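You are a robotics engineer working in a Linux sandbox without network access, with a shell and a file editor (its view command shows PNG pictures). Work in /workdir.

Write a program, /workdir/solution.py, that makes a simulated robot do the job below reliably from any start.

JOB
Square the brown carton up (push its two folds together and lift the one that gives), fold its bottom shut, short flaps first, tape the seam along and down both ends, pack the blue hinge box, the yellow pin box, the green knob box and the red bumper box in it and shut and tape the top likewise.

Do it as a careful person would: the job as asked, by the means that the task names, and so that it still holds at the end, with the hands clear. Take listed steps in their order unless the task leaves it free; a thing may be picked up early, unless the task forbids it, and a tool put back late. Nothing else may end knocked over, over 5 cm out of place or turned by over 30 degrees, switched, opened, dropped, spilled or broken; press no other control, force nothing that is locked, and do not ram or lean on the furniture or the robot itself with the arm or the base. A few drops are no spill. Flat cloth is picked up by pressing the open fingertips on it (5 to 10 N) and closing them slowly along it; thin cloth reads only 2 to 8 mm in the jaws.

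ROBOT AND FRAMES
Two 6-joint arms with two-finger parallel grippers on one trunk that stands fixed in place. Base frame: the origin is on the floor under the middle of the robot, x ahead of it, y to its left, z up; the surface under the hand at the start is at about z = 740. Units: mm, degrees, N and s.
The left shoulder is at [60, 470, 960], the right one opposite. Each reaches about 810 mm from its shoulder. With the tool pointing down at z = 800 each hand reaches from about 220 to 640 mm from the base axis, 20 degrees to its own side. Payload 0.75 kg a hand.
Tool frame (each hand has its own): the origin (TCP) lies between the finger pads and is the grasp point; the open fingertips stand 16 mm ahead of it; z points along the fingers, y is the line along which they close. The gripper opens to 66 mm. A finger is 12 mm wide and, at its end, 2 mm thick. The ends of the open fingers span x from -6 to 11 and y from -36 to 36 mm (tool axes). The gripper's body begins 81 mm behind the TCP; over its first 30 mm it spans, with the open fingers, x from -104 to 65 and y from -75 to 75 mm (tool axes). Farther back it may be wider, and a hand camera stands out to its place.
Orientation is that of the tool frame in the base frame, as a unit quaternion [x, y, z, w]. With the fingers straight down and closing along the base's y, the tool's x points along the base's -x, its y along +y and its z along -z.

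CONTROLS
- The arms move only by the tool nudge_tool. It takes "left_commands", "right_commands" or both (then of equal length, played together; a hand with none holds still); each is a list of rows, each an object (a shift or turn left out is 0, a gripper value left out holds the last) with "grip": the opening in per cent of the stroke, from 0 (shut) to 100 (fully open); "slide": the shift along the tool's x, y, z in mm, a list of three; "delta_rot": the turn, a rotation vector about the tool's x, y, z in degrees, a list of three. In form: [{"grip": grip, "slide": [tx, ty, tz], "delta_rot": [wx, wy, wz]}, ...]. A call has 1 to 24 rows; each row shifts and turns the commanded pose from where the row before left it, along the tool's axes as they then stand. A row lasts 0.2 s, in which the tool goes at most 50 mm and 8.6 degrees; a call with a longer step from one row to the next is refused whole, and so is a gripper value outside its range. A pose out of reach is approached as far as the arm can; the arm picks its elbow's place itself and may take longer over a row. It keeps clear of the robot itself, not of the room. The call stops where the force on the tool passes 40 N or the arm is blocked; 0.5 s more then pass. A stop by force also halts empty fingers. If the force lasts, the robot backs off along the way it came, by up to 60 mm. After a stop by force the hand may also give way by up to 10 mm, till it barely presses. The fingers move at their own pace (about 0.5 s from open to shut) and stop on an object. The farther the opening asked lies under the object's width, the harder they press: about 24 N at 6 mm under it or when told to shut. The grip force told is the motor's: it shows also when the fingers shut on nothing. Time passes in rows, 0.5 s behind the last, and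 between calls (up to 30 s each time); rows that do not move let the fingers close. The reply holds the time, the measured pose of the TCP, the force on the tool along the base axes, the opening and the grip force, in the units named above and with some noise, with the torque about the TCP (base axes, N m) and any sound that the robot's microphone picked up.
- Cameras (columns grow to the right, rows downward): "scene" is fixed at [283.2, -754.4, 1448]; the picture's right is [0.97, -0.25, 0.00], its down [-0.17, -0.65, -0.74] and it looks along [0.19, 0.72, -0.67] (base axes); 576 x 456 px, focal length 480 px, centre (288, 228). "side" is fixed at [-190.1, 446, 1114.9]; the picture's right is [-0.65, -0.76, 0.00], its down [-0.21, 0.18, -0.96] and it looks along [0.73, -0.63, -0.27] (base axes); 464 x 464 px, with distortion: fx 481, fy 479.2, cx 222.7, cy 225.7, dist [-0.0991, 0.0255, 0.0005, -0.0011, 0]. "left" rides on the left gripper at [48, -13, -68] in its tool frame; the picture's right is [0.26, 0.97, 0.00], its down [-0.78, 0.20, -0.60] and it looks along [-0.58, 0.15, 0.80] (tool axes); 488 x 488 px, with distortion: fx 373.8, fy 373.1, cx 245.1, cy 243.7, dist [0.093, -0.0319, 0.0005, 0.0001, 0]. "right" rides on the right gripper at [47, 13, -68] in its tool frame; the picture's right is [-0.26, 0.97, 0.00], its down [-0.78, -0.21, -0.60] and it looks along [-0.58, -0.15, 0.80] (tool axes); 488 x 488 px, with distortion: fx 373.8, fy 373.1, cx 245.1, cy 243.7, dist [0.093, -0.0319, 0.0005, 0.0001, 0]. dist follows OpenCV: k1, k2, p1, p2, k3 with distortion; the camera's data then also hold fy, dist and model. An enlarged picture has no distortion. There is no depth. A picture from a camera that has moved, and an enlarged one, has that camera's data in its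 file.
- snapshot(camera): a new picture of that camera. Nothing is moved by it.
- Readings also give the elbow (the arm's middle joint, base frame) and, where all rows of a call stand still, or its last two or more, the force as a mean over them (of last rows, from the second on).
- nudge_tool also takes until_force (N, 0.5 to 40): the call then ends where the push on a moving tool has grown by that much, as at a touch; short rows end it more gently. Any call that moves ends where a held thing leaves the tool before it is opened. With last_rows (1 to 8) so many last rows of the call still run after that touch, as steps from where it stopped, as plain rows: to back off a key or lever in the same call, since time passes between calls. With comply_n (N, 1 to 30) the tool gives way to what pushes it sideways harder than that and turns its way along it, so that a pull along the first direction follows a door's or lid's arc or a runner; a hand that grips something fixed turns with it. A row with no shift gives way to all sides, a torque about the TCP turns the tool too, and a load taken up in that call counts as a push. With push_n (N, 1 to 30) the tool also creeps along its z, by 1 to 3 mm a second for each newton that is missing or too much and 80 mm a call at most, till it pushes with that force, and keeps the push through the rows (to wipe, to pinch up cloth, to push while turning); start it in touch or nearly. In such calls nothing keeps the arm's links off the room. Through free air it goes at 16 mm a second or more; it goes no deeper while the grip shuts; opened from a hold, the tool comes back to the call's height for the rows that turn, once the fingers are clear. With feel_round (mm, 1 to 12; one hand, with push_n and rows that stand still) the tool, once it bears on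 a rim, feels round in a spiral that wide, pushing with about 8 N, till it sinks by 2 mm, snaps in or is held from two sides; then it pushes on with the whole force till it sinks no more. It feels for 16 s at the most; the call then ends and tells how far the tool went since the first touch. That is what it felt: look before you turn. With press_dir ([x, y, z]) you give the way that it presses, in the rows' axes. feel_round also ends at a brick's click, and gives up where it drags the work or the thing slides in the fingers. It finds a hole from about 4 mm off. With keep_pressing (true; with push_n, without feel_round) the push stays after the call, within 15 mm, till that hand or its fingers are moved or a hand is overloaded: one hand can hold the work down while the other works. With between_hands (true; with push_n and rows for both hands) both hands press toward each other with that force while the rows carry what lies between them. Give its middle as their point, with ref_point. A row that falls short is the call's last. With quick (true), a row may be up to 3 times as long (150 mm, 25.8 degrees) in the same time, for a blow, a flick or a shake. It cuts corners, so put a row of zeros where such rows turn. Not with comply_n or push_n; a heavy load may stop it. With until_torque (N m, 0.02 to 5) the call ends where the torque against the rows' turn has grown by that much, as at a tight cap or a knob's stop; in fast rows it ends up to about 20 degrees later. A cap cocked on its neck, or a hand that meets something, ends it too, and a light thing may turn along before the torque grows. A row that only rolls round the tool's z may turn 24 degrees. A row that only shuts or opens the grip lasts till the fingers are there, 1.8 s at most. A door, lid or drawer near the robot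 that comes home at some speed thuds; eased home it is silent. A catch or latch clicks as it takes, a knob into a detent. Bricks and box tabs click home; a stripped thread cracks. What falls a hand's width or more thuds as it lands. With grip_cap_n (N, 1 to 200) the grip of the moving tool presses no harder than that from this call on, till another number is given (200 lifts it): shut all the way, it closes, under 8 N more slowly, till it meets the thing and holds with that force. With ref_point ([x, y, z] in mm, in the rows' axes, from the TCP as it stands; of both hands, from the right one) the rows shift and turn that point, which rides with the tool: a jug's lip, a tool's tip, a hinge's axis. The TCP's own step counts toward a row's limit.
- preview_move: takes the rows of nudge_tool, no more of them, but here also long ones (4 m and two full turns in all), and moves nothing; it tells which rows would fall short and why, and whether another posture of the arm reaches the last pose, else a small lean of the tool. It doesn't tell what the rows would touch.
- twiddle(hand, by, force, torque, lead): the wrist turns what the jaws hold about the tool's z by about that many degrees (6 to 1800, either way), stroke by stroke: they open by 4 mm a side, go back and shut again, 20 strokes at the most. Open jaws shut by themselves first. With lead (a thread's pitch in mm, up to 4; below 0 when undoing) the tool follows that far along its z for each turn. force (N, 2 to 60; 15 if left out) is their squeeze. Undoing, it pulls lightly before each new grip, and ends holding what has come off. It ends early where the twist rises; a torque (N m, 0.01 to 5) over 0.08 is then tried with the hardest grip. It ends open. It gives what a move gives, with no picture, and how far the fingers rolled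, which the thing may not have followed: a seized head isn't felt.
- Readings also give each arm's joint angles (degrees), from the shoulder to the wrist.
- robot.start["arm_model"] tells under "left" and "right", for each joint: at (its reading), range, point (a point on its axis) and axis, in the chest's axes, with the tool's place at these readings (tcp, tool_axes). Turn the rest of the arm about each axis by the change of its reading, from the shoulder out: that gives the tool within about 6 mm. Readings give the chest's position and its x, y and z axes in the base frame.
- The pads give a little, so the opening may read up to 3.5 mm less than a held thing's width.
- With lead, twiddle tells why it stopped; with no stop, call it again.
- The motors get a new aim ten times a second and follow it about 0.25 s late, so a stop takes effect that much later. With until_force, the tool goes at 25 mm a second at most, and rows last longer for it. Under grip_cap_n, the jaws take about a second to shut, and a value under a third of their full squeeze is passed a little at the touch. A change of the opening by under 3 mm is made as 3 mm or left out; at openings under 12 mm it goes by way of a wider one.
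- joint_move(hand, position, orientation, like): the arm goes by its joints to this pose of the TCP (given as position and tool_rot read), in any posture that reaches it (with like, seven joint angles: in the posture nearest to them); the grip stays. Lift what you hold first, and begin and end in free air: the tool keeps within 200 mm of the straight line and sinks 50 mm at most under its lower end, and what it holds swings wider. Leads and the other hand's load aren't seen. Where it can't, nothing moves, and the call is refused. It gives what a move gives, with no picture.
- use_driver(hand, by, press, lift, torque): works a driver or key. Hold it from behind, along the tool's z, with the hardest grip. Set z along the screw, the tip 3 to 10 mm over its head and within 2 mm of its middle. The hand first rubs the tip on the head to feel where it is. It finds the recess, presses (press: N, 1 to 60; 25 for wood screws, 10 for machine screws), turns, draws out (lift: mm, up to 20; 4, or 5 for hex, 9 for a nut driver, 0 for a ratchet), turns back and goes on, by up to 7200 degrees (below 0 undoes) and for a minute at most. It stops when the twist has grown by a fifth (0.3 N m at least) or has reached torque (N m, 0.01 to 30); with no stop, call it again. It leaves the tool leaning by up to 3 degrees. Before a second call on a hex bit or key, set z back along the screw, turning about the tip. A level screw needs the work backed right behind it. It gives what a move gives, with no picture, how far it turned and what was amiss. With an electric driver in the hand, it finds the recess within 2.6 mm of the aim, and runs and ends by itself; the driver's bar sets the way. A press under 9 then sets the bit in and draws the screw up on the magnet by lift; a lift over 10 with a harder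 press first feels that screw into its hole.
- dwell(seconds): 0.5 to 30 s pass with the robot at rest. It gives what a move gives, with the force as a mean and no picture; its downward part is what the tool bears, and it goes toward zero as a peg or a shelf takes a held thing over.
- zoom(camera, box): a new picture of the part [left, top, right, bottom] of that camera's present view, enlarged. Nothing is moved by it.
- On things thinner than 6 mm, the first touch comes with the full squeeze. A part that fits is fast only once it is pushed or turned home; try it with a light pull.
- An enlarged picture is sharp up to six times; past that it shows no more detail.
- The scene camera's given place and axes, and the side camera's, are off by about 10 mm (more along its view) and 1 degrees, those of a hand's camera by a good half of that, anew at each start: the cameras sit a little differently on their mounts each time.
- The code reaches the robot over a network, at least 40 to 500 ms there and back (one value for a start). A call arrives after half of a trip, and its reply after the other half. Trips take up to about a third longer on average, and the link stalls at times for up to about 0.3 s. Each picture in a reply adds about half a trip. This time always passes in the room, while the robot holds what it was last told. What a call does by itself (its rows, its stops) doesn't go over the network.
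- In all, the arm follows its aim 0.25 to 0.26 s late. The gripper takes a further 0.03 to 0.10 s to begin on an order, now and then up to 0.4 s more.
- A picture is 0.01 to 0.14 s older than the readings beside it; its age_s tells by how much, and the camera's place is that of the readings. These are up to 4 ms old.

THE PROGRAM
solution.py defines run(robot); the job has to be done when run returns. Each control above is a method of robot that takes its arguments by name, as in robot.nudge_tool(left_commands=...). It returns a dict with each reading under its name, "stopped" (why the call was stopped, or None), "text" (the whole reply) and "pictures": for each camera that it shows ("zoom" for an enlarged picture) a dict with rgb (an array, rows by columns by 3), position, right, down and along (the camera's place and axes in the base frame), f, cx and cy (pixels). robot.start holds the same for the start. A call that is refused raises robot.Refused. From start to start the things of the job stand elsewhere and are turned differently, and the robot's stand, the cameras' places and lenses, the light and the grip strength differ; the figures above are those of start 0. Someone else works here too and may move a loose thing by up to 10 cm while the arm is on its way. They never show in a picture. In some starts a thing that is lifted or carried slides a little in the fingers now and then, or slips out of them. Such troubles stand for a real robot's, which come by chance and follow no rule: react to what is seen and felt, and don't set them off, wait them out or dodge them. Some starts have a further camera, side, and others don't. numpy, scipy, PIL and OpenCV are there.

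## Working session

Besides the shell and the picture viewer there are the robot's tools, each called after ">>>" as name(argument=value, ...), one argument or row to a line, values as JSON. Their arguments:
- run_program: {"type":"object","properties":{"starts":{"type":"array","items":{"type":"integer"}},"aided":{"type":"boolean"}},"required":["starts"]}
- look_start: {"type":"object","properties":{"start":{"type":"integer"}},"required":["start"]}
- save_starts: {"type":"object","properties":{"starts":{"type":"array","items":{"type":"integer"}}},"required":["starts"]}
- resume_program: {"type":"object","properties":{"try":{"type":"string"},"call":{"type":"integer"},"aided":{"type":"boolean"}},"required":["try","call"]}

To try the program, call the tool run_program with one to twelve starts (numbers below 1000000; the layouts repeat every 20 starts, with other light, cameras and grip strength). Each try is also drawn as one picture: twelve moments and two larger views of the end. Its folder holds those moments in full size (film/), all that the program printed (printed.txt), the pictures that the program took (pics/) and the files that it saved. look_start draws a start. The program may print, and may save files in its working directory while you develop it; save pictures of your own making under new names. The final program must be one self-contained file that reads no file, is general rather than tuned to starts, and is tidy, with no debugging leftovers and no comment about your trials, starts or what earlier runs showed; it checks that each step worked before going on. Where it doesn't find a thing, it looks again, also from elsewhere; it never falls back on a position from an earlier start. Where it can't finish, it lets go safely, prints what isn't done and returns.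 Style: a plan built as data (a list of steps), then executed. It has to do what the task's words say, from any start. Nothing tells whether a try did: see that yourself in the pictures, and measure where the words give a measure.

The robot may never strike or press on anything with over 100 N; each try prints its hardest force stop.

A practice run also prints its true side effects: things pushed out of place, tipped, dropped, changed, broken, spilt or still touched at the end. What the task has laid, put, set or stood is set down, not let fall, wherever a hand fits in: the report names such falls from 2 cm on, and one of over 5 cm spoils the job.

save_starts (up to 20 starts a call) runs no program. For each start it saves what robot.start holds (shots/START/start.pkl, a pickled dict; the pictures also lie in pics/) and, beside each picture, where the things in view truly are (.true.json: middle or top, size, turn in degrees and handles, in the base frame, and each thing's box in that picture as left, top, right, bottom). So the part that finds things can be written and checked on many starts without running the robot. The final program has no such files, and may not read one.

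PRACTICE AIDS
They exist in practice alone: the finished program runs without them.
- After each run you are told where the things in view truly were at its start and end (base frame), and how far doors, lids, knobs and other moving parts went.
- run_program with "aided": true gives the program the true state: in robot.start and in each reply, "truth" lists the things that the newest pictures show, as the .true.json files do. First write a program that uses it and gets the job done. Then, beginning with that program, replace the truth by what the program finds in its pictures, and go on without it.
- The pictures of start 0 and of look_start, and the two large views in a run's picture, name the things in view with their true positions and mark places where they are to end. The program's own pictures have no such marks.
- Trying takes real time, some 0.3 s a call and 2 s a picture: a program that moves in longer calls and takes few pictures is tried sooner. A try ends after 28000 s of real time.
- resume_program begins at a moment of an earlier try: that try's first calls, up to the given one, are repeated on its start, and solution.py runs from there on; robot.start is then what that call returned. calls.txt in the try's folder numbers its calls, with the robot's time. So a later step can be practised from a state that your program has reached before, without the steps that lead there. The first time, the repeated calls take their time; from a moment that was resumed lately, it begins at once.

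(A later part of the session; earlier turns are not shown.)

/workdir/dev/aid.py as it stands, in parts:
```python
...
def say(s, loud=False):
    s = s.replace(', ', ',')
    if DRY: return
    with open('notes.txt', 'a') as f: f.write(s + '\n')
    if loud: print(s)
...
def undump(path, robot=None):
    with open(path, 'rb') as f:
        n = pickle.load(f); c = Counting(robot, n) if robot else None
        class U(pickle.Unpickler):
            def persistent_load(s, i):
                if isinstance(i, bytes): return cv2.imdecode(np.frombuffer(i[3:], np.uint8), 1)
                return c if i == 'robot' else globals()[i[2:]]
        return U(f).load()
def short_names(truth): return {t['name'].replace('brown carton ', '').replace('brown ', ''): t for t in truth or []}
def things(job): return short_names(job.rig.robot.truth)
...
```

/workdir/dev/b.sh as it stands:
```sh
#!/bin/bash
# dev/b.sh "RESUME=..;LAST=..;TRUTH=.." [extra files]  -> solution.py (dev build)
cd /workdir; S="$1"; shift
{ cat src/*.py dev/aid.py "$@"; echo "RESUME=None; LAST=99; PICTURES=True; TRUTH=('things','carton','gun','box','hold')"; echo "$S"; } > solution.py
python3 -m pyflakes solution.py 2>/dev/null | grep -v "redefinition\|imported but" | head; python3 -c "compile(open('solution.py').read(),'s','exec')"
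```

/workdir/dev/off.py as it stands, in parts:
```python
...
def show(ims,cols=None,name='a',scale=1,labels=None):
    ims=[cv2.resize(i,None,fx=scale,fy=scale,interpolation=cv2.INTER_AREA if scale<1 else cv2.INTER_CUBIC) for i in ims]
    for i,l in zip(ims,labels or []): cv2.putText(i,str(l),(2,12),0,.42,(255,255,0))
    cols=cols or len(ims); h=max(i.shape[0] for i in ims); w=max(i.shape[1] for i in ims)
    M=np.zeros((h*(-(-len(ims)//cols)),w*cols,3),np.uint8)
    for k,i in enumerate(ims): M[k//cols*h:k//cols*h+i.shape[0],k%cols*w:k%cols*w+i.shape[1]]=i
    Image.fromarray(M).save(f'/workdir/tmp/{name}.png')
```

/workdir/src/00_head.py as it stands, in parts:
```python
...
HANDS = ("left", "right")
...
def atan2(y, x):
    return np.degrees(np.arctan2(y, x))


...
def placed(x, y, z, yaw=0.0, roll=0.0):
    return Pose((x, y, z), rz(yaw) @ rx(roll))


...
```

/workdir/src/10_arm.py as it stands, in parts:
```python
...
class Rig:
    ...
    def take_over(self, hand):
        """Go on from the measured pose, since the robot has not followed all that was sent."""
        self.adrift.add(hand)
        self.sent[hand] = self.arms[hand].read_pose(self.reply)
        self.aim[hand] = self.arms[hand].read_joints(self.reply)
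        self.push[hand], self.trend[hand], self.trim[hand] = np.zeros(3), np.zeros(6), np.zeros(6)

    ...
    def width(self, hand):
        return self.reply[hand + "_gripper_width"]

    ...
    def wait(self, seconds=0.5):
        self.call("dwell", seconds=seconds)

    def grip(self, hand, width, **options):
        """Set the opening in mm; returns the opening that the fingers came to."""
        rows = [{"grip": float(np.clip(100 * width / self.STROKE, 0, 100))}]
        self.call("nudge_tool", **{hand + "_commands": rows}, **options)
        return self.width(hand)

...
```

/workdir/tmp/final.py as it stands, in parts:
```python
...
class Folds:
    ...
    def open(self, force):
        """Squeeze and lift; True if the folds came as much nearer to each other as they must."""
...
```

>>> resume_program(
  try="103_start374",
  call=262,
  aided=true,
)

```text
start 374: the program ran to its end; ended at 696 s after 112 calls; force stops 0; side effects: none; picture: runs/107_start374/film.png
truly, at the start (base frame, mm): brown carton middle [449.0, -124.0, 742.0], turned -100.0 degrees; blue hinge box middle [388.0, 191.0, 769.0], turned -88.0 degrees; brown carton inside top [405.0, -116.0, 828.0], turned -100.0 degrees; yellow pin box middle [392.0, 77.0, 764.0], turned -88.0 degrees; green knob box middle [478.0, 194.0, 769.0], turned -88.0 degrees; red bumper box middle [482.0, 79.0, 761.0], turned -88.0 degrees; spares board middle [435.0, 138.0, 744.0], turned -88.0 degrees; brown carton left bottom flap middle [367.0, -74.0, 749.0], turned to 0.0 degrees (shut 90.0, open 0.0); brown carton front bottom flap middle [357.0, -107.0, 742.0], turned to 0.0 degrees (shut 90.0, open 0.0); brown carton back bottom flap middle [327.0, -275.0, 752.0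], turned to 0.0 degrees (shut 90.0, open 0.0); brown carton left wall middle [456.0, -90.0, 749.0], turned to 2.0 degrees (shut 90.0, open 0.0); brown carton back wall middle [419.0, -291.0, 752.0], turned to 178.0 degrees (shut 90.0, open 0.0); brown carton left top flap middle [544.0, -106.0, 749.0], turned to 0.0 degrees (shut 90.0, open 0.0); brown carton front top flap middle [542.0, -141.0, 742.0], turned to 0.0 degrees (shut 90.0, open 0.0); brown carton back top flap middle [511.0, -308.0, 752.0], turned to 0.0 degrees (shut 90.0, open 0.0)
truly, at the end (base frame, mm): brown carton middle [314.0, -241.0, 876.0], turned -52.0 degrees; blue hinge box middle [388.0, 191.0, 769.0], turned -88.0 degrees; brown carton inside top [382.0, -189.0, 921.0], turned -52.0 degrees; yellow pin box middle [392.0, 77.0, 764.0], turned -88.0 degrees; green knob box middle [478.0, 194.0, 769.0], turned -88.0 degrees; red bumper box middle [482.0, 79.0, 761.0], turned -88.0 degrees; red tape gun middle [475.0, -552.0, 769.0], turned 13.0 degrees; brown carton right wall middle [458.0, -287.0, 876.0], turned to 88.5 degrees (shut 90.0, open 0.0); brown carton right bottom flap middle [432.0, -252.0, 923.0], turned to 90.0 degrees (shut 90.0, open 0.0); brown carton front bottom flap middle [348.0, -215.0, 927.0], turned to 90.2 degrees (shut 90.0, open 0.0); brown carton back bottom flap middle [419.0, -165.0, 927.0], turned to 90.3 degrees (shut 90.0, open 0.0); carton leaflet middle [757.0, -206.0, 873.0], turned -97.0 degrees; brown carton back wall middle [454.0, -139.0, 876.0], turned to 91.5 degrees (shut 90.0, open 0.0); spares board middle [435.0, 138.0, 744.0], turned -88.0 degrees; brown carton front top flap middle [315.0, -240.0, 783.0], turned to 2.2 degrees (shut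 90.0, open 0.0)
truly, parts that move: brown carton left bottom flap turns from 90 (shut) to 0 (open) degrees: 0 at the start, 0 to 90 on the way, 90 at the end; brown carton front bottom flap turns from 90 (shut) to 0 (open) degrees: 0 at the start, 0 to 90.3 on the way, 90.2 at the end; brown carton back bottom flap turns from 90 (shut) to 0 (open) degrees: 0 at the start, 0 to 90.3 on the way, 90.3 at the end; brown carton left wall turns from 90 (shut) to 0 (open) degrees: 2 at the start, 2 to 88.5 on the way, 88.5 at the end; brown carton back wall turns from 90 (shut) to 0 (open) degrees: 178 at the start, 91.5 to 178 on the way, 91.5 at the end; brown carton left top flap turns from 90 (shut) to 0 (open) degrees: 0 at the start, 0 to 0 on the way, 0 at the end; brown carton front top flap turns from 90 (shut) to 0 (open) degrees: 0 at the start, 0 to 4.5 on the way, 2.2 at the end; brown carton back top flap turns from 90 (shut) to 0 (open) degrees: 0 at the start, 0 to 2.2 on the way, 1.8 at the end
Could not tape the bottom's seam: resumed.
end 374 [384, -190, 876] yaw127 k2 u[90, 90, 90, 90]
```

```bash
cd /workdir && cat runs/107_start374/notes.txt | cut -c1-230; ls runs/107_start374
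```

```text
#262 let go
#262 failed Le[0,0,0] f[2,-5,-8] w66 Re[0,0,0] f[1,0,-4] w22 | d[0,-4,0] r[0,0,0] k2 u[90,90,90,90] | roller[-198,-77,63] lean24
#263 hold[-49,-15,-3] phi44 tw0 roller[-298,156,-133] Le[0,0,0] f[2,-5,-8] w66 Re[0,0,0] f[1,0,-4] w22 | d[-2,-5,0] r[0,0,0] k2 u[90,90,90,90] | roller[-305,158,-136] lean-12
#268 down Le[0,0,0] f[2,-5,-7] w66 Re[9,-3,8] f[3,-3,1] w22 | d[-2,-5,0] r[0,0,0] k2 u[90,90,90,90] | roller[-452,32,-154] lean92
#277 let go done Le[0,0,0] f[2,-5,-7] w66 | d[-2,-5,0] r[0,0,0] k2 u[90,90,90,90]
#281 saw carton q0.23 at[376,-196,876] 127 moved[0,-3] -1 err[-5,-4,0] -0.2 k3/2 u[90,90,90,90]/[90,90,90,90]
== 8 hold the bottom shut
-- 09.ck call 284 8s peak21 [384,-190,876] yaw128 k2 u[90,90,90,90]
== 9 take the tape gun
#287 saw tape q0.31 at[477,-560,769] 12 moved[9,-3] -0
#292 glance tape True q0.26 moved[-1,-1,5] 0 err[-6,-5,5] 0.5
#293 at the thing Le[1,1,5] f[-2,4,-19] w66 Re[0,-1,0] f[-2,1,1] w50 | d[0,-10,0] r[0,0,0] k2 u[90,90,90,90]
#296 hold[-43,-15,-1] phi44 tw-1 roller[-454,32,-155] Le[1,1,5] f[-2,4,-19] w66 Re[0,-1,0] f[-7,2,4] w22 | d[0,-10,0] r[0,0,0] k2 u[90,90,90,90] | roller[-455,37,-159] lean90
#299 hold[-43,-15,0] phi47 tw0 roller[-320,112,-168] Le[2,1,5] f[-2,4,-19] w66 Re[1,0,-2] f[0,0,5] w22 | d[0,-10,0] r[0,0,0] k2 u[90,90,90,90] | roller[-324,123,-172] lean-16
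#302 hold[-43,-15,-1] phi47 tw0 roller[-212,8,-65] Le[2,1,5] f[-2,4,-19] w66 Re[0,-1,-2] f[2,0,1] w22 | d[0,-10,0] r[0,0,0] k2 u[90,90,90,90] | roller[-216,10,-67] lean-0
-- 10.ck call 303 63s peak22 [384,-190,876] yaw128 k2 u[90,90,90,90]
== 10 tape the bottom's first end
   #306 heard rip
   #307 heard rip
#308 hold[-43,-15,-1] phi47 tw-7 roller[-134,3,-34] Le[3,2,5] f[-2,4,-23] w66 Re[2,-6,-1] f[-3,7,6] w23 | d[0,-10,0] r[0,0,0] k2 u[90,90,90,90] | roller[-139,5,-36] lean-14
   #309 heard rip
#309 wall top Le[4,2,5] f[-1,1,-24] w66 Re[2,-6,-2] f[-6,6,8] w23 | d[0,-10,0] r[0,0,0] k2 u[90,90,90,90] | roller[-137,3,-4] lean-14
-- 11.ck call 312 26s peak28 [384,-189,876] yaw128 k2 u[90,90,90,90]
== 11 tape the bottom's seam
#314 hold[-45,-15,-1] phi46 tw-1 roller[-121,-1,26] Le[4,2,5] f[-2,3,-26] w66 Re[1,-2,-2] f[0,0,4] w22 | d[-1,-10,0] r[0,0,0] k2 u[90,90,90,90] | roller[-123,6,25] lean12
   #318 heard rip
#319 hold[-45,-15,-1] phi46 tw-1 roller[-111,0,13] Le[4,2,5] f[-2,3,-26] w66 Re[-2,0,1] f[-1,-1,-6] w22 | d[-1,-10,0] r[0,0,0] k2 u[90,90,90,90] | roller[-112,6,13] lean10
   #320 heard rip,rip
#321 hold[-45,-15,-1] phi47 tw-1 roller[-50,4,13] Le[4,2,5] f[-2,3,-26] w66 Re[-1,-3,1] f[-1,0,-3] w22 | d[-1,-10,0] r[0,0,0] k2 u[90,90,90,90] | roller[-51,8,12] lean11
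#322 left off Le[3,2,-3] f[-1,1,0] w66 Re[-2,-3,1] f[0,1,-4] w22 | d[-1,-10,0] r[0,0,0] k2 u[90,90,90,90] | roller[-51,8,12] lean11
   #328 heard rip,rip
#329 hold[-45,-15,-1] phi46 tw-1 roller[24,-1,13] Le[1,-1,6] f[1,-3,-17] w0 Re[1,-1,1] f[-3,-1,-5] w22 | d[-1,-10,0] r[0,0,0] k2 u[90,90,90,90] | roller[21,5,12] lean12
   #330 heard rip,rip
#331 hold[-45,-15,-1] phi47 tw-1 roller[104,1,14] Le[1,-1,6] f[1,-2,-16] w0 Re[2,-2,1] f[-1,2,-5] w22 | d[-1,-10,0] r[0,0,0] k2 u[90,90,90,90] | roller[102,5,12] lean12
#331 rolled Le[1,-1,6] f[1,-2,-16] w0 Re[2,-2,1] f[-1,2,-5] w22 | d[-1,-10,0] r[0,0,0] k2 u[90,90,90,90] | roller[102,5,12] lean12
-- 12.ck call 333 69s peak28 [384,-189,876] yaw128 k2 u[90,90,90,90]
== 12 tape the bottom's last end
#336 hold[-46,-15,0] phi46 tw-0 roller[151,0,-6] Le[2,0,6] f[1,-2,-16] w0 Re[0,-2,3] f[0,-1,5] w22 | d[-1,-10,0] r[0,0,0] k2 u[90,90,90,90] | roller[149,5,-5] lean63
   #337 heard rip
#338 hold[-46,-15,0] phi46 tw8 roller[136,1,-13] Le[1,1,5] f[-2,2,-25] w0 Re[-6,3,4] f[3,-10,7] w24 | d[-1,-10,0] r[0,0,0] k2 u[90,90,90,90] | roller[134,11,-12] lean60
   #339 heard rip
#340 hold[-46,-15,0] phi46 tw8 roller[136,3,-40] Le[1,1,5] f[-1,1,-25] w0 Re[-9,2,7] f[5,-8,4] w24 | d[-1,-10,0] r[0,0,0] k2 u[90,90,90,90] | roller[135,11,-40] lean60
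#342 hold[-46,-15,0] phi46 tw8 roller[136,3,-45] Le[1,1,5] f[-1,0,-25] w0 Re[-9,3,7] f[5,-7,4] w24 | d[-1,-10,0] r[0,0,0] k2 u[90,90,90,90] | roller[135,11,-45] lean60
   #343 heard snap
#343 cut Le[0,0,5] f[-1,1,-25] w0 Re[-5,1,-2] f[2,-9,7] w24 | d[-2,-9,0] r[0,0,0] k2 u[90,90,90,90] | roller[139,15,-47] lean32
-- 13.ck call 348 55s peak29 [384,-190,876] yaw128 k2 u[90,90,90,90]
== 13 put the tape gun back
#350 hold[-48,-15,-2] phi45 tw2 roller[-169,0,50] Re[-2,-1,0] f[1,1,4] w22 | d[-2,-9,0] r[0,0,0] k2 u[90,90,90,90] | roller[-169,3,49] lean-14
#356 down Re[2,0,5] f[4,-1,-7] w22 | d[-2,-10,0] r[0,0,0] k2 u[90,90,90,90] | roller[-445,39,-158] lean90
-- 14.ck call 360 40s peak13 [384,-190,876] yaw127 k2 u[90,90,90,90]
== 14 check the bottom's tape
#364 saw carton q0.26 at[379,-189,876] 128 moved[4,6] 0 err[-5,2,0] -0.1 k2/2 u[90,90,90,90]/[90,90,90,90]
   tape True [33,31,33,37,36,38,37,39]
   tape True [40,40,42,40,40]
#368 saw carton q0.24 at[380,-190,876] 127 moved[1,-1] -0 err[-4,0,0] -0.2 k1/2 u[90,90,90,90]/[90,90,90,90]
   tape True [35,38,37,37,39,38,39,38]
   tape True [38,37,38,37,38]
-- 15.ck call 370 20s peak14 [384,-190,876] yaw128 k2 u[90,90,90,90]
== 15 see that the tape gun lies where it did
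#373 saw tape q0.33 at[470,-556,769] 13 moved[2,1] 0 err[-5,-4,0] -0.3
#373 gun back 2 mm 0 deg Re[1,-2,1] f[1,0,-1] w66 | d[-3,-3,0] r[0,0,0] k2 u[90,90,90,90]
-- 16.ck call 374 5s peak16 [384,-190,876] yaw127 k2 u[90,90,90,90]
09.ck
10.ck
11.ck
12.ck
13.ck
14.ck
15.ck
16.ck
calls.txt
f262.ck
film
film.png
notes.txt
pics
printed.txt
see_263_hold.pk
see_269_noter.pk
see_281_carton.pk
see_287_tape.pk
see_292_glance.pk
see_296_hold.pk
see_299_hold.pk
see_302_hold.pk
see_308_hold.pk
see_310_noter.pk
see_314_hold.pk
see_319_hold.pk
see_321_hold.pk
see_323_notel.pk
see_329_hold.pk
see_331_hold.pk
see_332_notel.pk
see_336_hold.pk
see_338_hold.pk
see_340_hold.pk
see_342_hold.pk
see_344_noter.pk
see_350_hold.pk
see_357_noter.pk
see_364_carton.pk
see_368_carton.pk
see_373_tape.pk
solution.py
```

View /workdir/runs/107_start374/film.png

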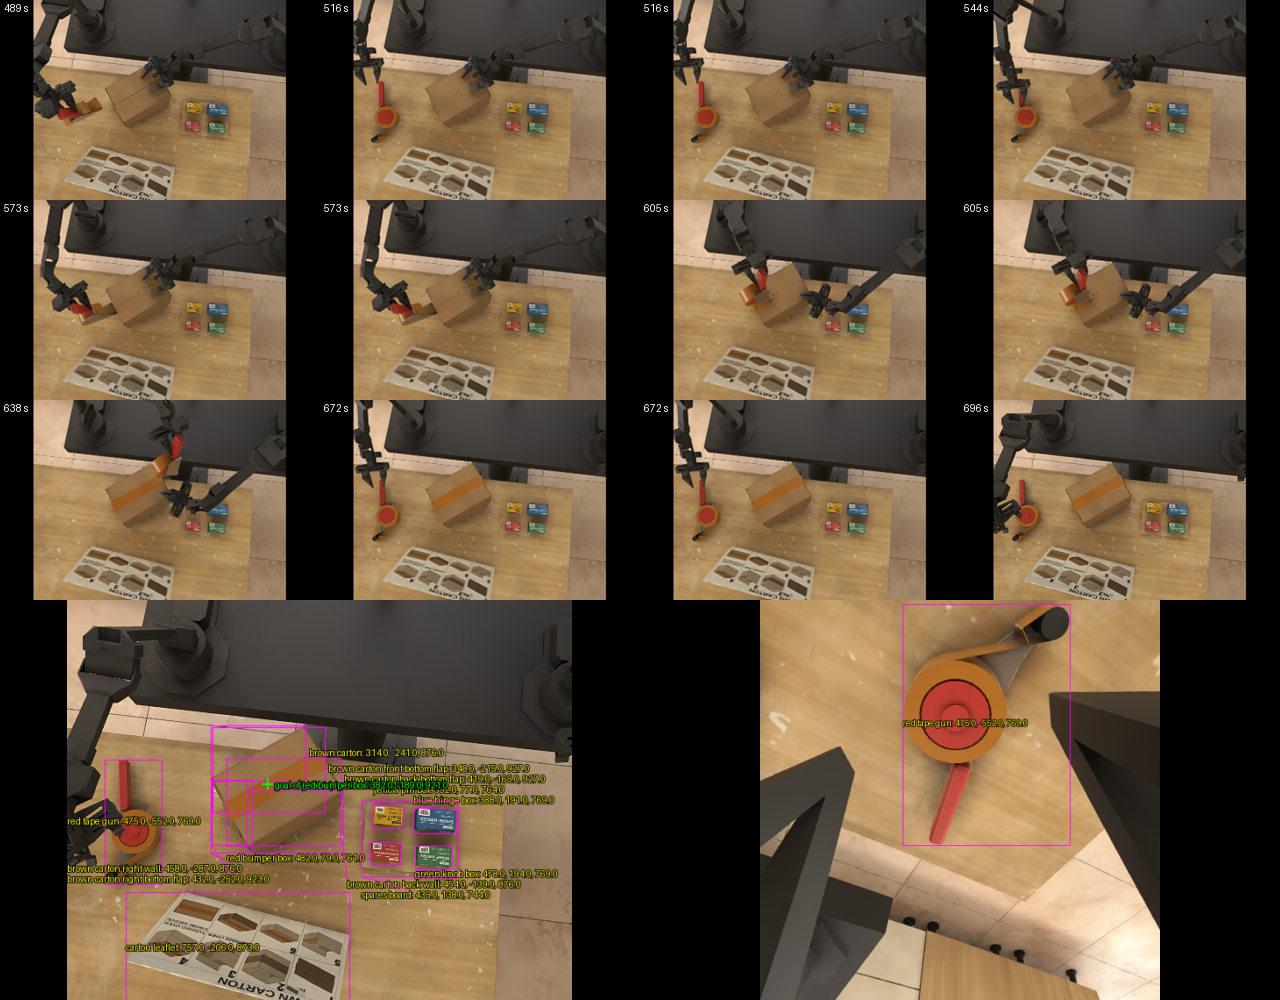

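```bash
cd /workdir && for r in 103 105 106 107; do echo == $r; wc -l runs/${r}_start374/calls.txt; grep -n "^ *\(25[7-9]\|26[0-5]\)[ :.]" runs/${r}_start374/calls.txt | cut -c1-220; done; head -5 runs/106_start374/calls.txt | cut -c1-200; cat runs/106_start374/printed.txt | cut -c1-400
```

```text
== 103
474 runs/103_start374/calls.txt
257:257 482.6 s snapshot
258:258 485.1 s nudge_tool
259:259 485.2 s snapshot
260:260 488.6 s nudge_tool
261:261 488.6 s snapshot
262:262 494.8 s nudge_tool
263:263 495.6 s nudge_tool
264:264 496.8 s nudge_tool
265:265 500.9 s nudge_tool
== 105
261 runs/105_start374/calls.txt
257:257 482.6 s snapshot
258:258 485.1 s nudge_tool
259:259 485.2 s snapshot
260:260 486.6 s snapshot
261:261 486.7 s zoom
== 106
290 runs/106_start374/calls.txt
257:257 482.6 s snapshot
258:258 485.1 s nudge_tool
259:259 485.2 s snapshot
260:260 488.6 s nudge_tool
261:261 488.6 s snapshot
262:262 494.8 s nudge_tool
263:263 497.4 s dwell
264:264 498.6 s nudge_tool
265:265 500.4 s nudge_tool
== 107
374 runs/107_start374/calls.txt
257:257 482.6 s snapshot
258:258 485.1 s nudge_tool
259:259 485.2 s snapshot
260:260 488.6 s nudge_tool
261:261 488.6 s snapshot
262:262 494.6 s nudge_tool
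263:263 494.7 s snapshot
264:264 499.9 s nudge_tool
265:265 500.9 s nudge_tool
1 1.6 s joint_move
2 3.2 s joint_move
3 4.0 s nudge_tool
4 8.4 s nudge_tool
5 9.5 s dwell
stopped in row 23 (right hand): the held thing left the tool; the commanded pose is now the measured one 0.0 [ 435.5 -573.7  996.6] {'name': 'red tape gun', 'centre': [371.0, -607.0, 767.0], 'size': [307.0, 125.0, 58.0], 'yaw': 124.0, 'tilt': 176, 'foot_top_z': [728.0, 807.0], 'handles': [[410.0, -694.0, 761.0]]}
{'name': 'red tape gun', 'centre': [369.0, -608.0, 768.0], 'size': [307.0, 125.0, 58.0], 'yaw': 124.0, 'tilt': 174, 'foot_top_z': [725.0, 810.0], 'handles': [[408.0, -695.0, 761.0]]}
{'name': 'red tape gun', 'centre': [363.0, -618.0, 767.0], 'size': [307.0, 125.0, 58.0], 'yaw': 123.0, 'tilt': 176, 'foot_top_z': [727.0, 807.0], 'handles': [[398.0, -706.0, 761.0]]}
```

```bash
cd /workdir && cat > tmp/p5.py <<'E'
def adopt(job, robot, failed):
    rig = job.rig; rig.reply = robot.start
    for h in HANDS: rig.take_over(h)
    rig.robot.n = 263; failed.append(1)
    if rig.width('right') > 10:
        say('still held: letting it fall'); rig.grip('right', 50); rig.wait(1); rig.grip('right', 0)
    say(str(things(job).get('red tape gun')))
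def true_pose(job, thing, old=true_pose):
    P = old(job, thing)
    if P and thing.name == 'tape gun':
        t = things(job)['red tape gun']; d = np.subtract(t['centre'], t['handles'][0]); f = t['tilt'] > 90
        P = placed(*t['centre'], atan2(d[1], d[0]) + (10.3 if f else -10.3), 180 * f)
    return P
E
dev/b.sh "RESUME='104_start374/11';LAST=10;MAXFAIL=3;PATCH='adopt(job, robot, failed)'" tmp/p5.py
```

```text
(no output)
```

>>> resume_program(
  try="106_start374",
  call=263,
  aided=true,
)

```text
start 374: the program ran to its end; ended at 747 s after 147 calls; force stops 0; side effects: spares carton back bottom is still touched; spares carton front bottom is still touched; picture: runs/108_start374/film.png
truly, at the start (base frame, mm): brown carton middle [449.0, -124.0, 742.0], turned -100.0 degrees; blue hinge box middle [388.0, 191.0, 769.0], turned -88.0 degrees; brown carton inside top [405.0, -116.0, 828.0], turned -100.0 degrees; yellow pin box middle [392.0, 77.0, 764.0], turned -88.0 degrees; green knob box middle [478.0, 194.0, 769.0], turned -88.0 degrees; red bumper box middle [482.0, 79.0, 761.0], turned -88.0 degrees; spares board middle [435.0, 138.0, 744.0], turned -88.0 degrees; brown carton left bottom flap middle [367.0, -74.0, 749.0], turned to 0.0 degrees (shut 90.0, open 0.0); brown carton front bottom flap middle [357.0, -107.0, 742.0], turned to 0.0 degrees (shut 90.0, open 0.0); brown carton back bottom flap middle [327.0, -275.0, 752.0], turned to 0.0 degrees (shut 90.0, open 0.0); brown carton left wall middle [456.0, -90.0, 749.0], turned to 2.0 degrees (shut 90.0, open 0.0); brown carton back wall middle [419.0, -291.0, 752.0], turned to 178.0 degrees (shut 90.0, open 0.0); brown carton left top flap middle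 [544.0, -106.0, 749.0], turned to 0.0 degrees (shut 90.0, open 0.0); brown carton front top flap middle [542.0, -141.0, 742.0], turned to 0.0 degrees (shut 90.0, open 0.0); brown carton back top flap middle [511.0, -308.0, 752.0], turned to 0.0 degrees (shut 90.0, open 0.0)
truly, at the end (base frame, mm): brown carton middle [314.0, -241.0, 876.0], turned -52.0 degrees; blue hinge box middle [388.0, 191.0, 769.0], turned -88.0 degrees; brown carton inside top [383.0, -188.0, 921.0], turned -52.0 degrees; yellow pin box middle [392.0, 77.0, 764.0], turned -88.0 degrees; green knob box middle [478.0, 194.0, 769.0], turned -88.0 degrees; red bumper box middle [482.0, 79.0, 761.0], turned -88.0 degrees; brown carton left bottom flap middle [335.0, -128.0, 923.0], turned to 90.0 degrees (shut 90.0, open 0.0); brown carton front bottom flap middle [348.0, -215.0, 927.0], turned to 90.3 degrees (shut 90.0, open 0.0); brown carton back bottom flap middle [420.0, -165.0, 927.0], turned to 90.3 degrees (shut 90.0, open 0.0); brown carton left wall middle [310.0, -93.0, 876.0], turned to 88.4 degrees (shut 90.0, open 0.0); brown carton back wall middle [454.0, -139.0, 876.0], turned to 91.6 degrees (shut 90.0, open 0.0); brown carton right bottom flap middle [433.0, -251.0, 923.0], turned to 90.0 degrees (shut 90.0, open 0.0); brown carton left top flap middle [310.0, -93.0, 786.0], turned to 0.0 degrees (shut 90.0, open 0.0); brown carton back top flap middle [453.0, -140.0, 783.0], turned to 2.2 degrees (shut 90.0, open 0.0); brown carton right wall middle [459.0, -286.0, 876.0], turned to 88.4 degrees (shut 90.0, open 0.0); brown carton right top flap middle [458.0, -286.0, 787.0], turned to -0.0 degrees (shut 90.0, open 0.0)
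truly, parts that move: brown carton left bottom flap turns from 90 (shut) to 0 (open) degrees: 0 at the start, 0 to 90 on the way, 90 at the end; brown carton front bottom flap turns from 90 (shut) to 0 (open) degrees: 0 at the start, 0 to 90.3 on the way, 90.3 at the end; brown carton back bottom flap turns from 90 (shut) to 0 (open) degrees: 0 at the start, 0 to 90.3 on the way, 90.3 at the end; brown carton left wall turns from 90 (shut) to 0 (open) degrees: 2 at the start, 2 to 88.5 on the way, 88.4 at the end; brown carton back wall turns from 90 (shut) to 0 (open) degrees: 178 at the start, 91.5 to 178 on the way, 91.6 at the end; brown carton left top flap turns from 90 (shut) to 0 (open) degrees: 0 at the start, 0 to 0 on the way, 0 at the end; brown carton front top flap turns from 90 (shut) to 0 (open) degrees: 0 at the start, 0 to 4.5 on the way, 2 at the end; brown carton back top flap turns from 90 (shut) to 0 (open) degrees: 0 at the start, 0 to 2.3 on the way, 2.2 at the end
Could not tape the bottom's seam: resumed.
Could not take the tape gun: the tape gun is nowhere to be seen.
Could not take the tape gun: the tape gun is nowhere to be seen.
Could not take the tape gun: the tape gun is nowhere to be seen.
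Could not take the tape gun: the tape gun is nowhere to be seen.
end 410 [384, -190, 876] yaw128 k2 u[90, 90, 90, 90]
```

```bash
cd /workdir && cat runs/108_start374/notes.txt | cut -c1-230 | head -40; ls runs/108_start374 | tr '\n' ' '
```

```text
still held: letting it fall
{'name': 'red tape gun','centre': [501.0,-635.0,789.0],'size': [307.0,125.0,58.0],'yaw': 119.0,'tilt': 90,'foot_top_z': [676.0,903.0],'handles': [[547.0,-717.0,772.0]]}
#266 let go
#266 failed Le[0,0,0] f[3,-5,-8] w66 Re[2,-2,2] f[-2,1,-5] w0 | d[-2,-5,0] r[0,0,0] k2 u[90,90,90,90] | roller[-308,84,-116] lean-101
#271 let go done Le[0,0,0] f[3,-5,-8] w66 | d[-2,-5,0] r[0,0,0] k2 u[90,90,90,90]
#275 saw carton q0.22 at[379,-193,876] 127 moved[3,0] -1 err[-2,-1,0] -0.2 k2/2 u[90,90,90,90]/[90,90,90,90]
== 8 hold the bottom shut
-- 09.ck call 278 9s peak24 [384,-190,876] yaw128 k2 u[90,90,90,90]
== 9 take the tape gun
#281 saw tape q0.00 at[413,-577,769] 119 moved[0,0] 0
#284 saw tape q0.00 at[413,-577,769] 119 moved[0,0] 0
#287 saw tape q0.00 at[413,-577,769] 119 moved[0,0] 0
FAILED 9 take the tape gun at #305: the tape gun is nowhere to be seen
#305 let go
#305 failed Le[1,1,5] f[-1,1,-23] w66 Re[1,0,-2] f[-4,0,6] w66 | d[0,-6,0] r[0,0,0] k2 u[90,90,90,90]
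#309 let go done Le[2,1,5] f[-1,2,-23] w66 | d[0,-6,0] r[0,0,0] k2 u[90,90,90,90]
#312 saw carton q0.30 at[380,-190,876] 127 moved[1,3] 0 err[-4,0,0] -0.1 k2/2 u[90,90,90,90]/[90,90,90,90]
== 8 hold the bottom shut
-- 09.ck call 313 3s peak21 [384,-190,876] yaw128 k2 u[90,90,90,90]
== 9 take the tape gun
#316 saw tape q0.00 at[413,-577,769] 119 moved[0,0] 0
#319 saw tape q0.00 at[413,-577,769] 119 moved[0,0] 0
#322 saw tape q0.00 at[413,-577,769] 119 moved[0,0] 0
FAILED 9 take the tape gun at #340: the tape gun is nowhere to be seen
#340 let go
#340 failed Le[2,1,5] f[-1,1,-23] w66 Re[0,0,-2] f[1,0,1] w66 | d[-2,-3,0] r[0,0,0] k2 u[90,90,90,90]
#344 let go done Le[2,1,5] f[-1,1,-23] w66 | d[-2,-3,0] r[0,0,0] k2 u[90,90,90,90]
#347 saw carton q0.30 at[381,-190,876] 128 moved[0,0] 0 err[-3,-1,0] -0.0 k2/2 u[90,90,90,90]/[90,90,90,90]
== 8 hold the bottom shut
-- 09.ck call 348 4s peak21 [384,-190,876] yaw128 k2 u[90,90,90,90]
== 9 take the tape gun
#351 saw tape q0.00 at[413,-577,769] 119 moved[0,0] 0
#354 saw tape q0.00 at[413,-577,769] 119 moved[0,0] 0
#357 saw tape q0.00 at[413,-577,769] 119 moved[0,0] 0
FAILED 9 take the tape gun at #375: the tape gun is nowhere to be seen
#375 let go
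#375 failed Le[2,1,5] f[-1,1,-23] w66 Re[0,-1,-3] f[1,1,1] w66 | d[-1,-3,0] r[0,0,0] k2 u[90,90,90,90]
#379 let go done Le[2,1,5] f[-1,1,-23] w66 | d[-2,-3,0] r[0,0,0] k2 u[90,90,90,90]
#382 saw carton q0.31 at[381,-190,876] 127 moved[0,0] -0 err[-3,-1,0] -0.1 k2/2 u[90,90,90,90]/[90,90,90,90]
== 8 hold the bottom shut
09.ck calls.txt f266.ck f305.ck f340.ck f375.ck f410.ck film film.png notes.txt pics printed.txt see_275_carton.pk see_281_tape.pk see_284_tape.pk see_287_tape.pk see_290_tape.pk see_293_tape.pk see_296_tape.pk see_299_tape.pk see_302_tape.pk see_305_tape.pk see_312_carton.pk see_316_tape.pk see_319_tape.pk see_322_tape.pk see_325_tape.pk see_328_tape.pk see_331_tape.pk see_334_tape.pk see_337_tape.pk see_340_tape.pk see_347_carton.pk see_351_tape.pk see_354_tape.pk see_357_tape.pk see_360_tape.pk see_363_tape.pk see_366_tape.pk see_369_tape.pk see_372_tape.pk see_375_tape.pk see_382_carton.pk see_386_tape.pk see_389_tape.pk see_392_tape.pk see_395_tape.pk see_398_tape.pk see_401_tape.pk see_404_tape.pk see_407_tape.pk see_410_tape.pk solution.py 
```

View /workdir/runs/108_start374/film.png

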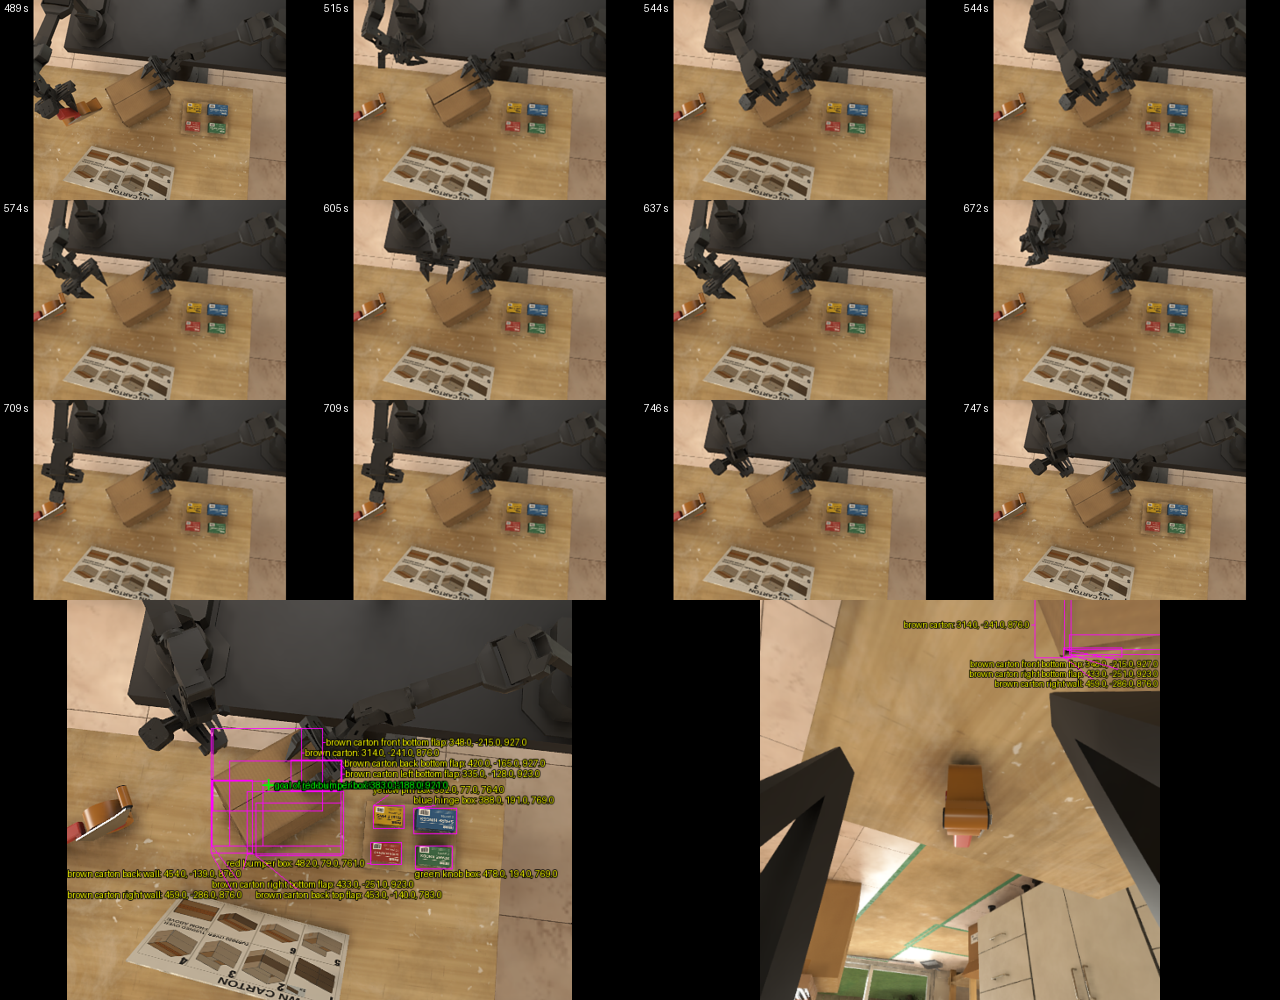

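```bash
cd /workdir && cat src/35_fit.py && cat > tmp/t2.py <<'E'
exec(open('/workdir/dev/off.py').read())
ims=[];L=[]
for n in (281,284,287,293,299,305):
    d=undump(f'/workdir/runs/108_start374/see_{n}_tape.pk'); ims.append(d['view'].rgb); L.append(n)
    print(n,short_names(d['truth']).get('red tape gun'))
show(ims,3,labels=L,scale=.85)
E
python3 tmp/t2.py
```

```text
# ---------------------------------------------------------------- fitting shapes to pictures

CORNERS = np.array(list(product((-1, 1), repeat=3)))
# Colours, as the logarithms of red to green and of green to blue.
TINTS = {"brown": (0.24, 0.42), "grey": (0.02, 0.0), "red": (0.68, 0.14), "yellow": (0.24, 1.1),
         "green": (-0.25, 0.27), "blue": (-0.25, -0.18)}
EDGES = [(i, j) for j in range(8) for i in range(j) if np.abs(CORNERS[i] - CORNERS[j]).sum() == 2]


def corners(solids):
    return np.vstack([pose(half * CORNERS) for pose, half in solids])


def edges(solids):
    return corners(solids).reshape(-1, 8, 3)[:, EDGES].reshape(-1, 2, 3)


def behind(eye, points, solids):
    """Which of the points a cuboid hides from the eye."""
    hidden = np.zeros(len(points), bool)
    for pose, half in solids:
        start, ways = pose.inv()(eye), (points - eye) @ pose.R + 1e-9
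        a, b = (-half - start) / ways, (half - start) / ways
        enter, leave = np.minimum(a, b).max(1), np.maximum(a, b).min(1)
        hidden |= (enter < leave) & (leave > 0) & (enter < 1 - 1.5 / np.linalg.norm(ways, axis=1))
    return hidden


def behind_balls(eye, points, centres, radii):
    ways, length = unit(points - eye), np.linalg.norm(points - eye, axis=1, keepdims=True)
    along = np.clip(ways @ (centres - eye).T, 0, length)
    return (np.linalg.norm(eye + along[..., None] * ways[:, None] - centres, axis=-1) < radii).any(1)


def strength(step):
    """From 0 to 1, how plainly a step of the three colour channels shows an edge."""
    size = np.linalg.norm(step, axis=-1)
    return size / (size + 0.07)


def on_lines(lines, shares):
    return lines[:, :1] + shares[..., None] * (lines[:, 1:] - lines[:, :1])


def normals_of(pixels):
    return unit(pixels[..., -1, :] - pixels[..., 0, :] + 1e-9)[..., ::-1] * (1, -1)


class Picture:
    """A view made ready for fitting things to it."""
    BEARINGS = 12   # of the edges that the coarse search tells apart

    def __init__(self, view):
        self.view, self.eye = view, view.pose.p
        red, green, blue = cv2.split(np.log(cv2.GaussianBlur(view.rgb.astype(np.float32), (0, 0), 0.8) + 14))
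        self.colours = np.dstack([(red + green + blue) / 3, 2 * (red - green), green - blue])
        self.tints = np.argmin([np.hypot(red - green - a, green - blue - b) for a, b in TINTS.values()], axis=0)

    def shows(self, points, solids=()):
        return (self.view.inside(self.view.pixels(points)) & ~behind(self.eye, points, solids)
                & ~behind_balls(self.eye, points, *self.view.robot))

    def painted(self, points, tint):
        """Whether the picture has this tint where the points show."""
        pixels = self.view.pixels(points)
        inside = self.view.inside(pixels)
        columns, rows = np.moveaxis((pixels * inside[..., None]).round().astype(int), -1, 0)
        return inside & (self.tints[rows, columns] == list(TINTS).index(tint))

    def redness(self, points):
        return sample(self.colours[..., 1], self.view.pixels(points))

    def pieces(self, thing, length=26):
        """A thing's lines, cut into pieces of so many pixels: the number of each one's line, and shares along it."""
        lines = thing.lines()
        ends = self.view.pixels(lines)
        counts = np.clip(np.round(np.linalg.norm(ends[:, 1] - ends[:, 0], axis=-1) / length + 0.2), 0, 20).astype(int)
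        line = np.repeat(np.arange(len(lines)), counts)
        before = np.arange(len(line)) - np.searchsorted(line, line)
        return line, (before[:, None] + np.linspace(0.06, 0.94, 8)) / counts[line, None]

    def shown_pieces(self, thing):
        line, shares = self.pieces(thing)
        shown = self.shows(on_lines(thing.lines()[line], shares[:, [0, 3, 7]]).reshape(-1, 3), thing.body())
        return line[shown.reshape(-1, 3).all(1)], shares[shown.reshape(-1, 3).all(1)]

    def profiles(self, pixels, reach):
        """For each piece, how much an edge stands out at each half pixel to its side."""
        offsets, normals = np.arange(-reach - 8, reach + 8.1, 0.5), normals_of(pixels)[:, None, None]
        sides = [cv2.remap(self.colours, np.float32(pixels[:, None] + (offsets[:, None, None] + side) * normals
                                                    ).reshape(len(pixels), -1, 2),
                           None, cv2.INTER_LINEAR, borderMode=cv2.BORDER_REPLICATE) for side in (1, -1)]
        plain = strength((sides[0] - sides[1]).reshape(len(pixels), len(offsets), -1, 3).mean(2))
        gain = gaussian_filter1d(plain, reach / 4, axis=1) - gaussian_filter1d(plain, 12 + reach, axis=1)
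        return gain * (np.abs(offsets) <= reach)

    def quality(self, thing, reach=3):
        """How well a thing's lines lie on the picture's edges; about 0.2 where it truly is."""
        line, shares = self.shown_pieces(thing)
        if len(line) < 6:
            return 0.0
        gain = self.profiles(self.view.pixels(on_lines(thing.lines()[line], shares)), reach)
        spots = thing.spots()[self.shows(thing.spots())]
        paint = self.painted(spots, thing.tint).sum() / (len(spots) + 0.1)
        return gain[:, gain.shape[1] // 2].sum() / (len(line) + 10) * min(1, paint / 0.35)

    def fit(self, first, reaches=(24, 12, 6, 3)):
        """The thing, moved a little so that its lines lie best on the picture's edges."""
        spread = first.spread()
        state, random = np.zeros(len(spread)), np.random.default_rng(0)
        for reach in reaches:
            line, shares = self.shown_pieces(first.moved(state))
            if len(line) < 6:
                break
            pixels, *others = [self.view.pixels(on_lines(first.moved(state + step).lines()[line], shares))
                               for step in [0, *np.diag(spread / 50)]]
            slopes = 50 * ((others - pixels).mean(2) * normals_of(pixels)).sum(-1)
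            gain, mean = self.profiles(pixels, reach), np.zeros(len(spread))
            cover = np.linalg.inv(np.eye(len(spread)) + 4 * len(spread) * slopes @ slopes.T / len(line) / reach ** 2)
            for _ in range(9):
                tries = random.multivariate_normal(mean, cover, 900)
                at = np.clip(np.round(2 * tries @ slopes) + gain.shape[1] // 2, 0, gain.shape[1] - 1).astype(int)
                scores = gain[np.arange(len(line)), at].sum(1) - 0.12 * ((tries + state / spread) ** 2).sum(1)
                best = tries[np.argsort(-scores)[:60]]
                mean, cover = best.mean(0), 0.2 * cover + np.cov(best.T)
            state = state + mean * spread
        return first.moved(state)

    @cached_property
    def edge_maps(self):
        """At half size, for each bearing: how much an edge that faces that way stands out near each pixel."""
        small, maps = cv2.resize(self.colours, None, fx=0.5, fy=0.5, interpolation=cv2.INTER_AREA), []
        x, y = np.meshgrid(np.arange(-7, 8), np.arange(-7, 8))
        for bearing in np.arange(self.BEARINGS) * 180 / self.BEARINGS:
            across, along = x * cos(bearing) + y * sin(bearing), y * cos(bearing) - x * sin(bearing)
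            kernel = across * np.exp(-across ** 2 / 1.5 - along ** 2 / 25)
            plain = cv2.dilate(strength(cv2.filter2D(small, -1, 1.5 * kernel / np.abs(kernel).sum())), np.ones((3, 3)))
            maps.append(cv2.GaussianBlur(plain, (0, 0), 1.2) - cv2.GaussianBlur(plain, (0, 0), 8))
        return np.array(maps)

    def search(self, thing, reach, turns, count=4):
        """The thing at the places on its level, within reach, where it is likeliest to be."""
        steps, found = np.arange(-reach, reach + 1, 6), []
        for angle in turns:
            shifts = np.array(list(product(steps, steps, [0])))
            turned = thing.moved(vec(0, 0, 0, 0, 0, angle))
            paint = self.painted(turned.spots() + shifts[:, None], thing.tint).mean(1)
            shifts, paint = shifts[paint > 0.3], np.minimum(paint[paint > 0.3], 0.6)
            if not len(shifts):
                continue
            middle = shifts.mean(0)
            there = turned.moved(np.r_[middle, 0, 0, 0])
            line, shares = self.pieces(there, 36)
            points = on_lines(there.lines()[line], shares[:, 3:5])
            points = points[~behind(self.eye, points[:, 0], there.body())]
            normals = normals_of(self.view.pixels(points))
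            bearings = np.round(atan2(normals[:, 1], normals[:, 0]) * self.BEARINGS / 180).astype(int) % self.BEARINGS
            pixels = self.view.pixels(points[:, 0] - middle + shifts[:, None])
            inside = self.view.inside(pixels)
            columns, rows = np.moveaxis((pixels / 2 * inside[..., None]).astype(int), -1, 0)
            scores = (self.edge_maps[bearings, rows, columns] * inside).sum(1) / (inside.sum(1) + len(points) / 3 + 1)
            found += [(scores[i] * paint[i], np.r_[shifts[i], 0, 0, angle]) for i in np.argsort(-scores * paint)[:12]]
        kept = []
        for _, six in sorted(found, key=lambda pair: -pair[0]):
            if len(kept) < count and all(norm(six - other) > 16 for other in kept):
                kept.append(six)
        return [thing.moved(six) for six in kept]

    def locate(self, thing, reach, turns):
        """The thing where it fits the picture best; where it was expected wins a close call."""
        fits = [self.bend(self.fit(thing))] + [self.fit(start) for start in self.search(thing, reach, turns)]
        best = max(fits, key=lambda fit: self.quality(fit) + 0.01 * (fit is fits[0]))
        return self.polish(best if best is fits[0] else self.bend(best))

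    def bend(self, thing):
        """Try each of the thing's hinges through its whole range."""
        for hinge in thing.hinges():
            bent = self.fit(max(thing.bent(hinge), key=lambda other: self.quality(other, 6)), (8, 3))
            if self.quality(bent) > self.quality(thing) + 0.012:
                thing = bent
        return thing

    def polish(self, thing):
        """Edges that run close together can hold a fit, so it is also tried from a little to each side."""
        starts = [thing.moved(np.r_[shift, 0, 0, 0]) for shift in (0 * X, 4 * X, -4 * X, 4 * Y, -4 * Y)]
        return max([thing] + [self.fit(start, (5, 3)) for start in starts], key=self.quality)
281 None
284 None
287 None
293 None
299 None
305 None
```

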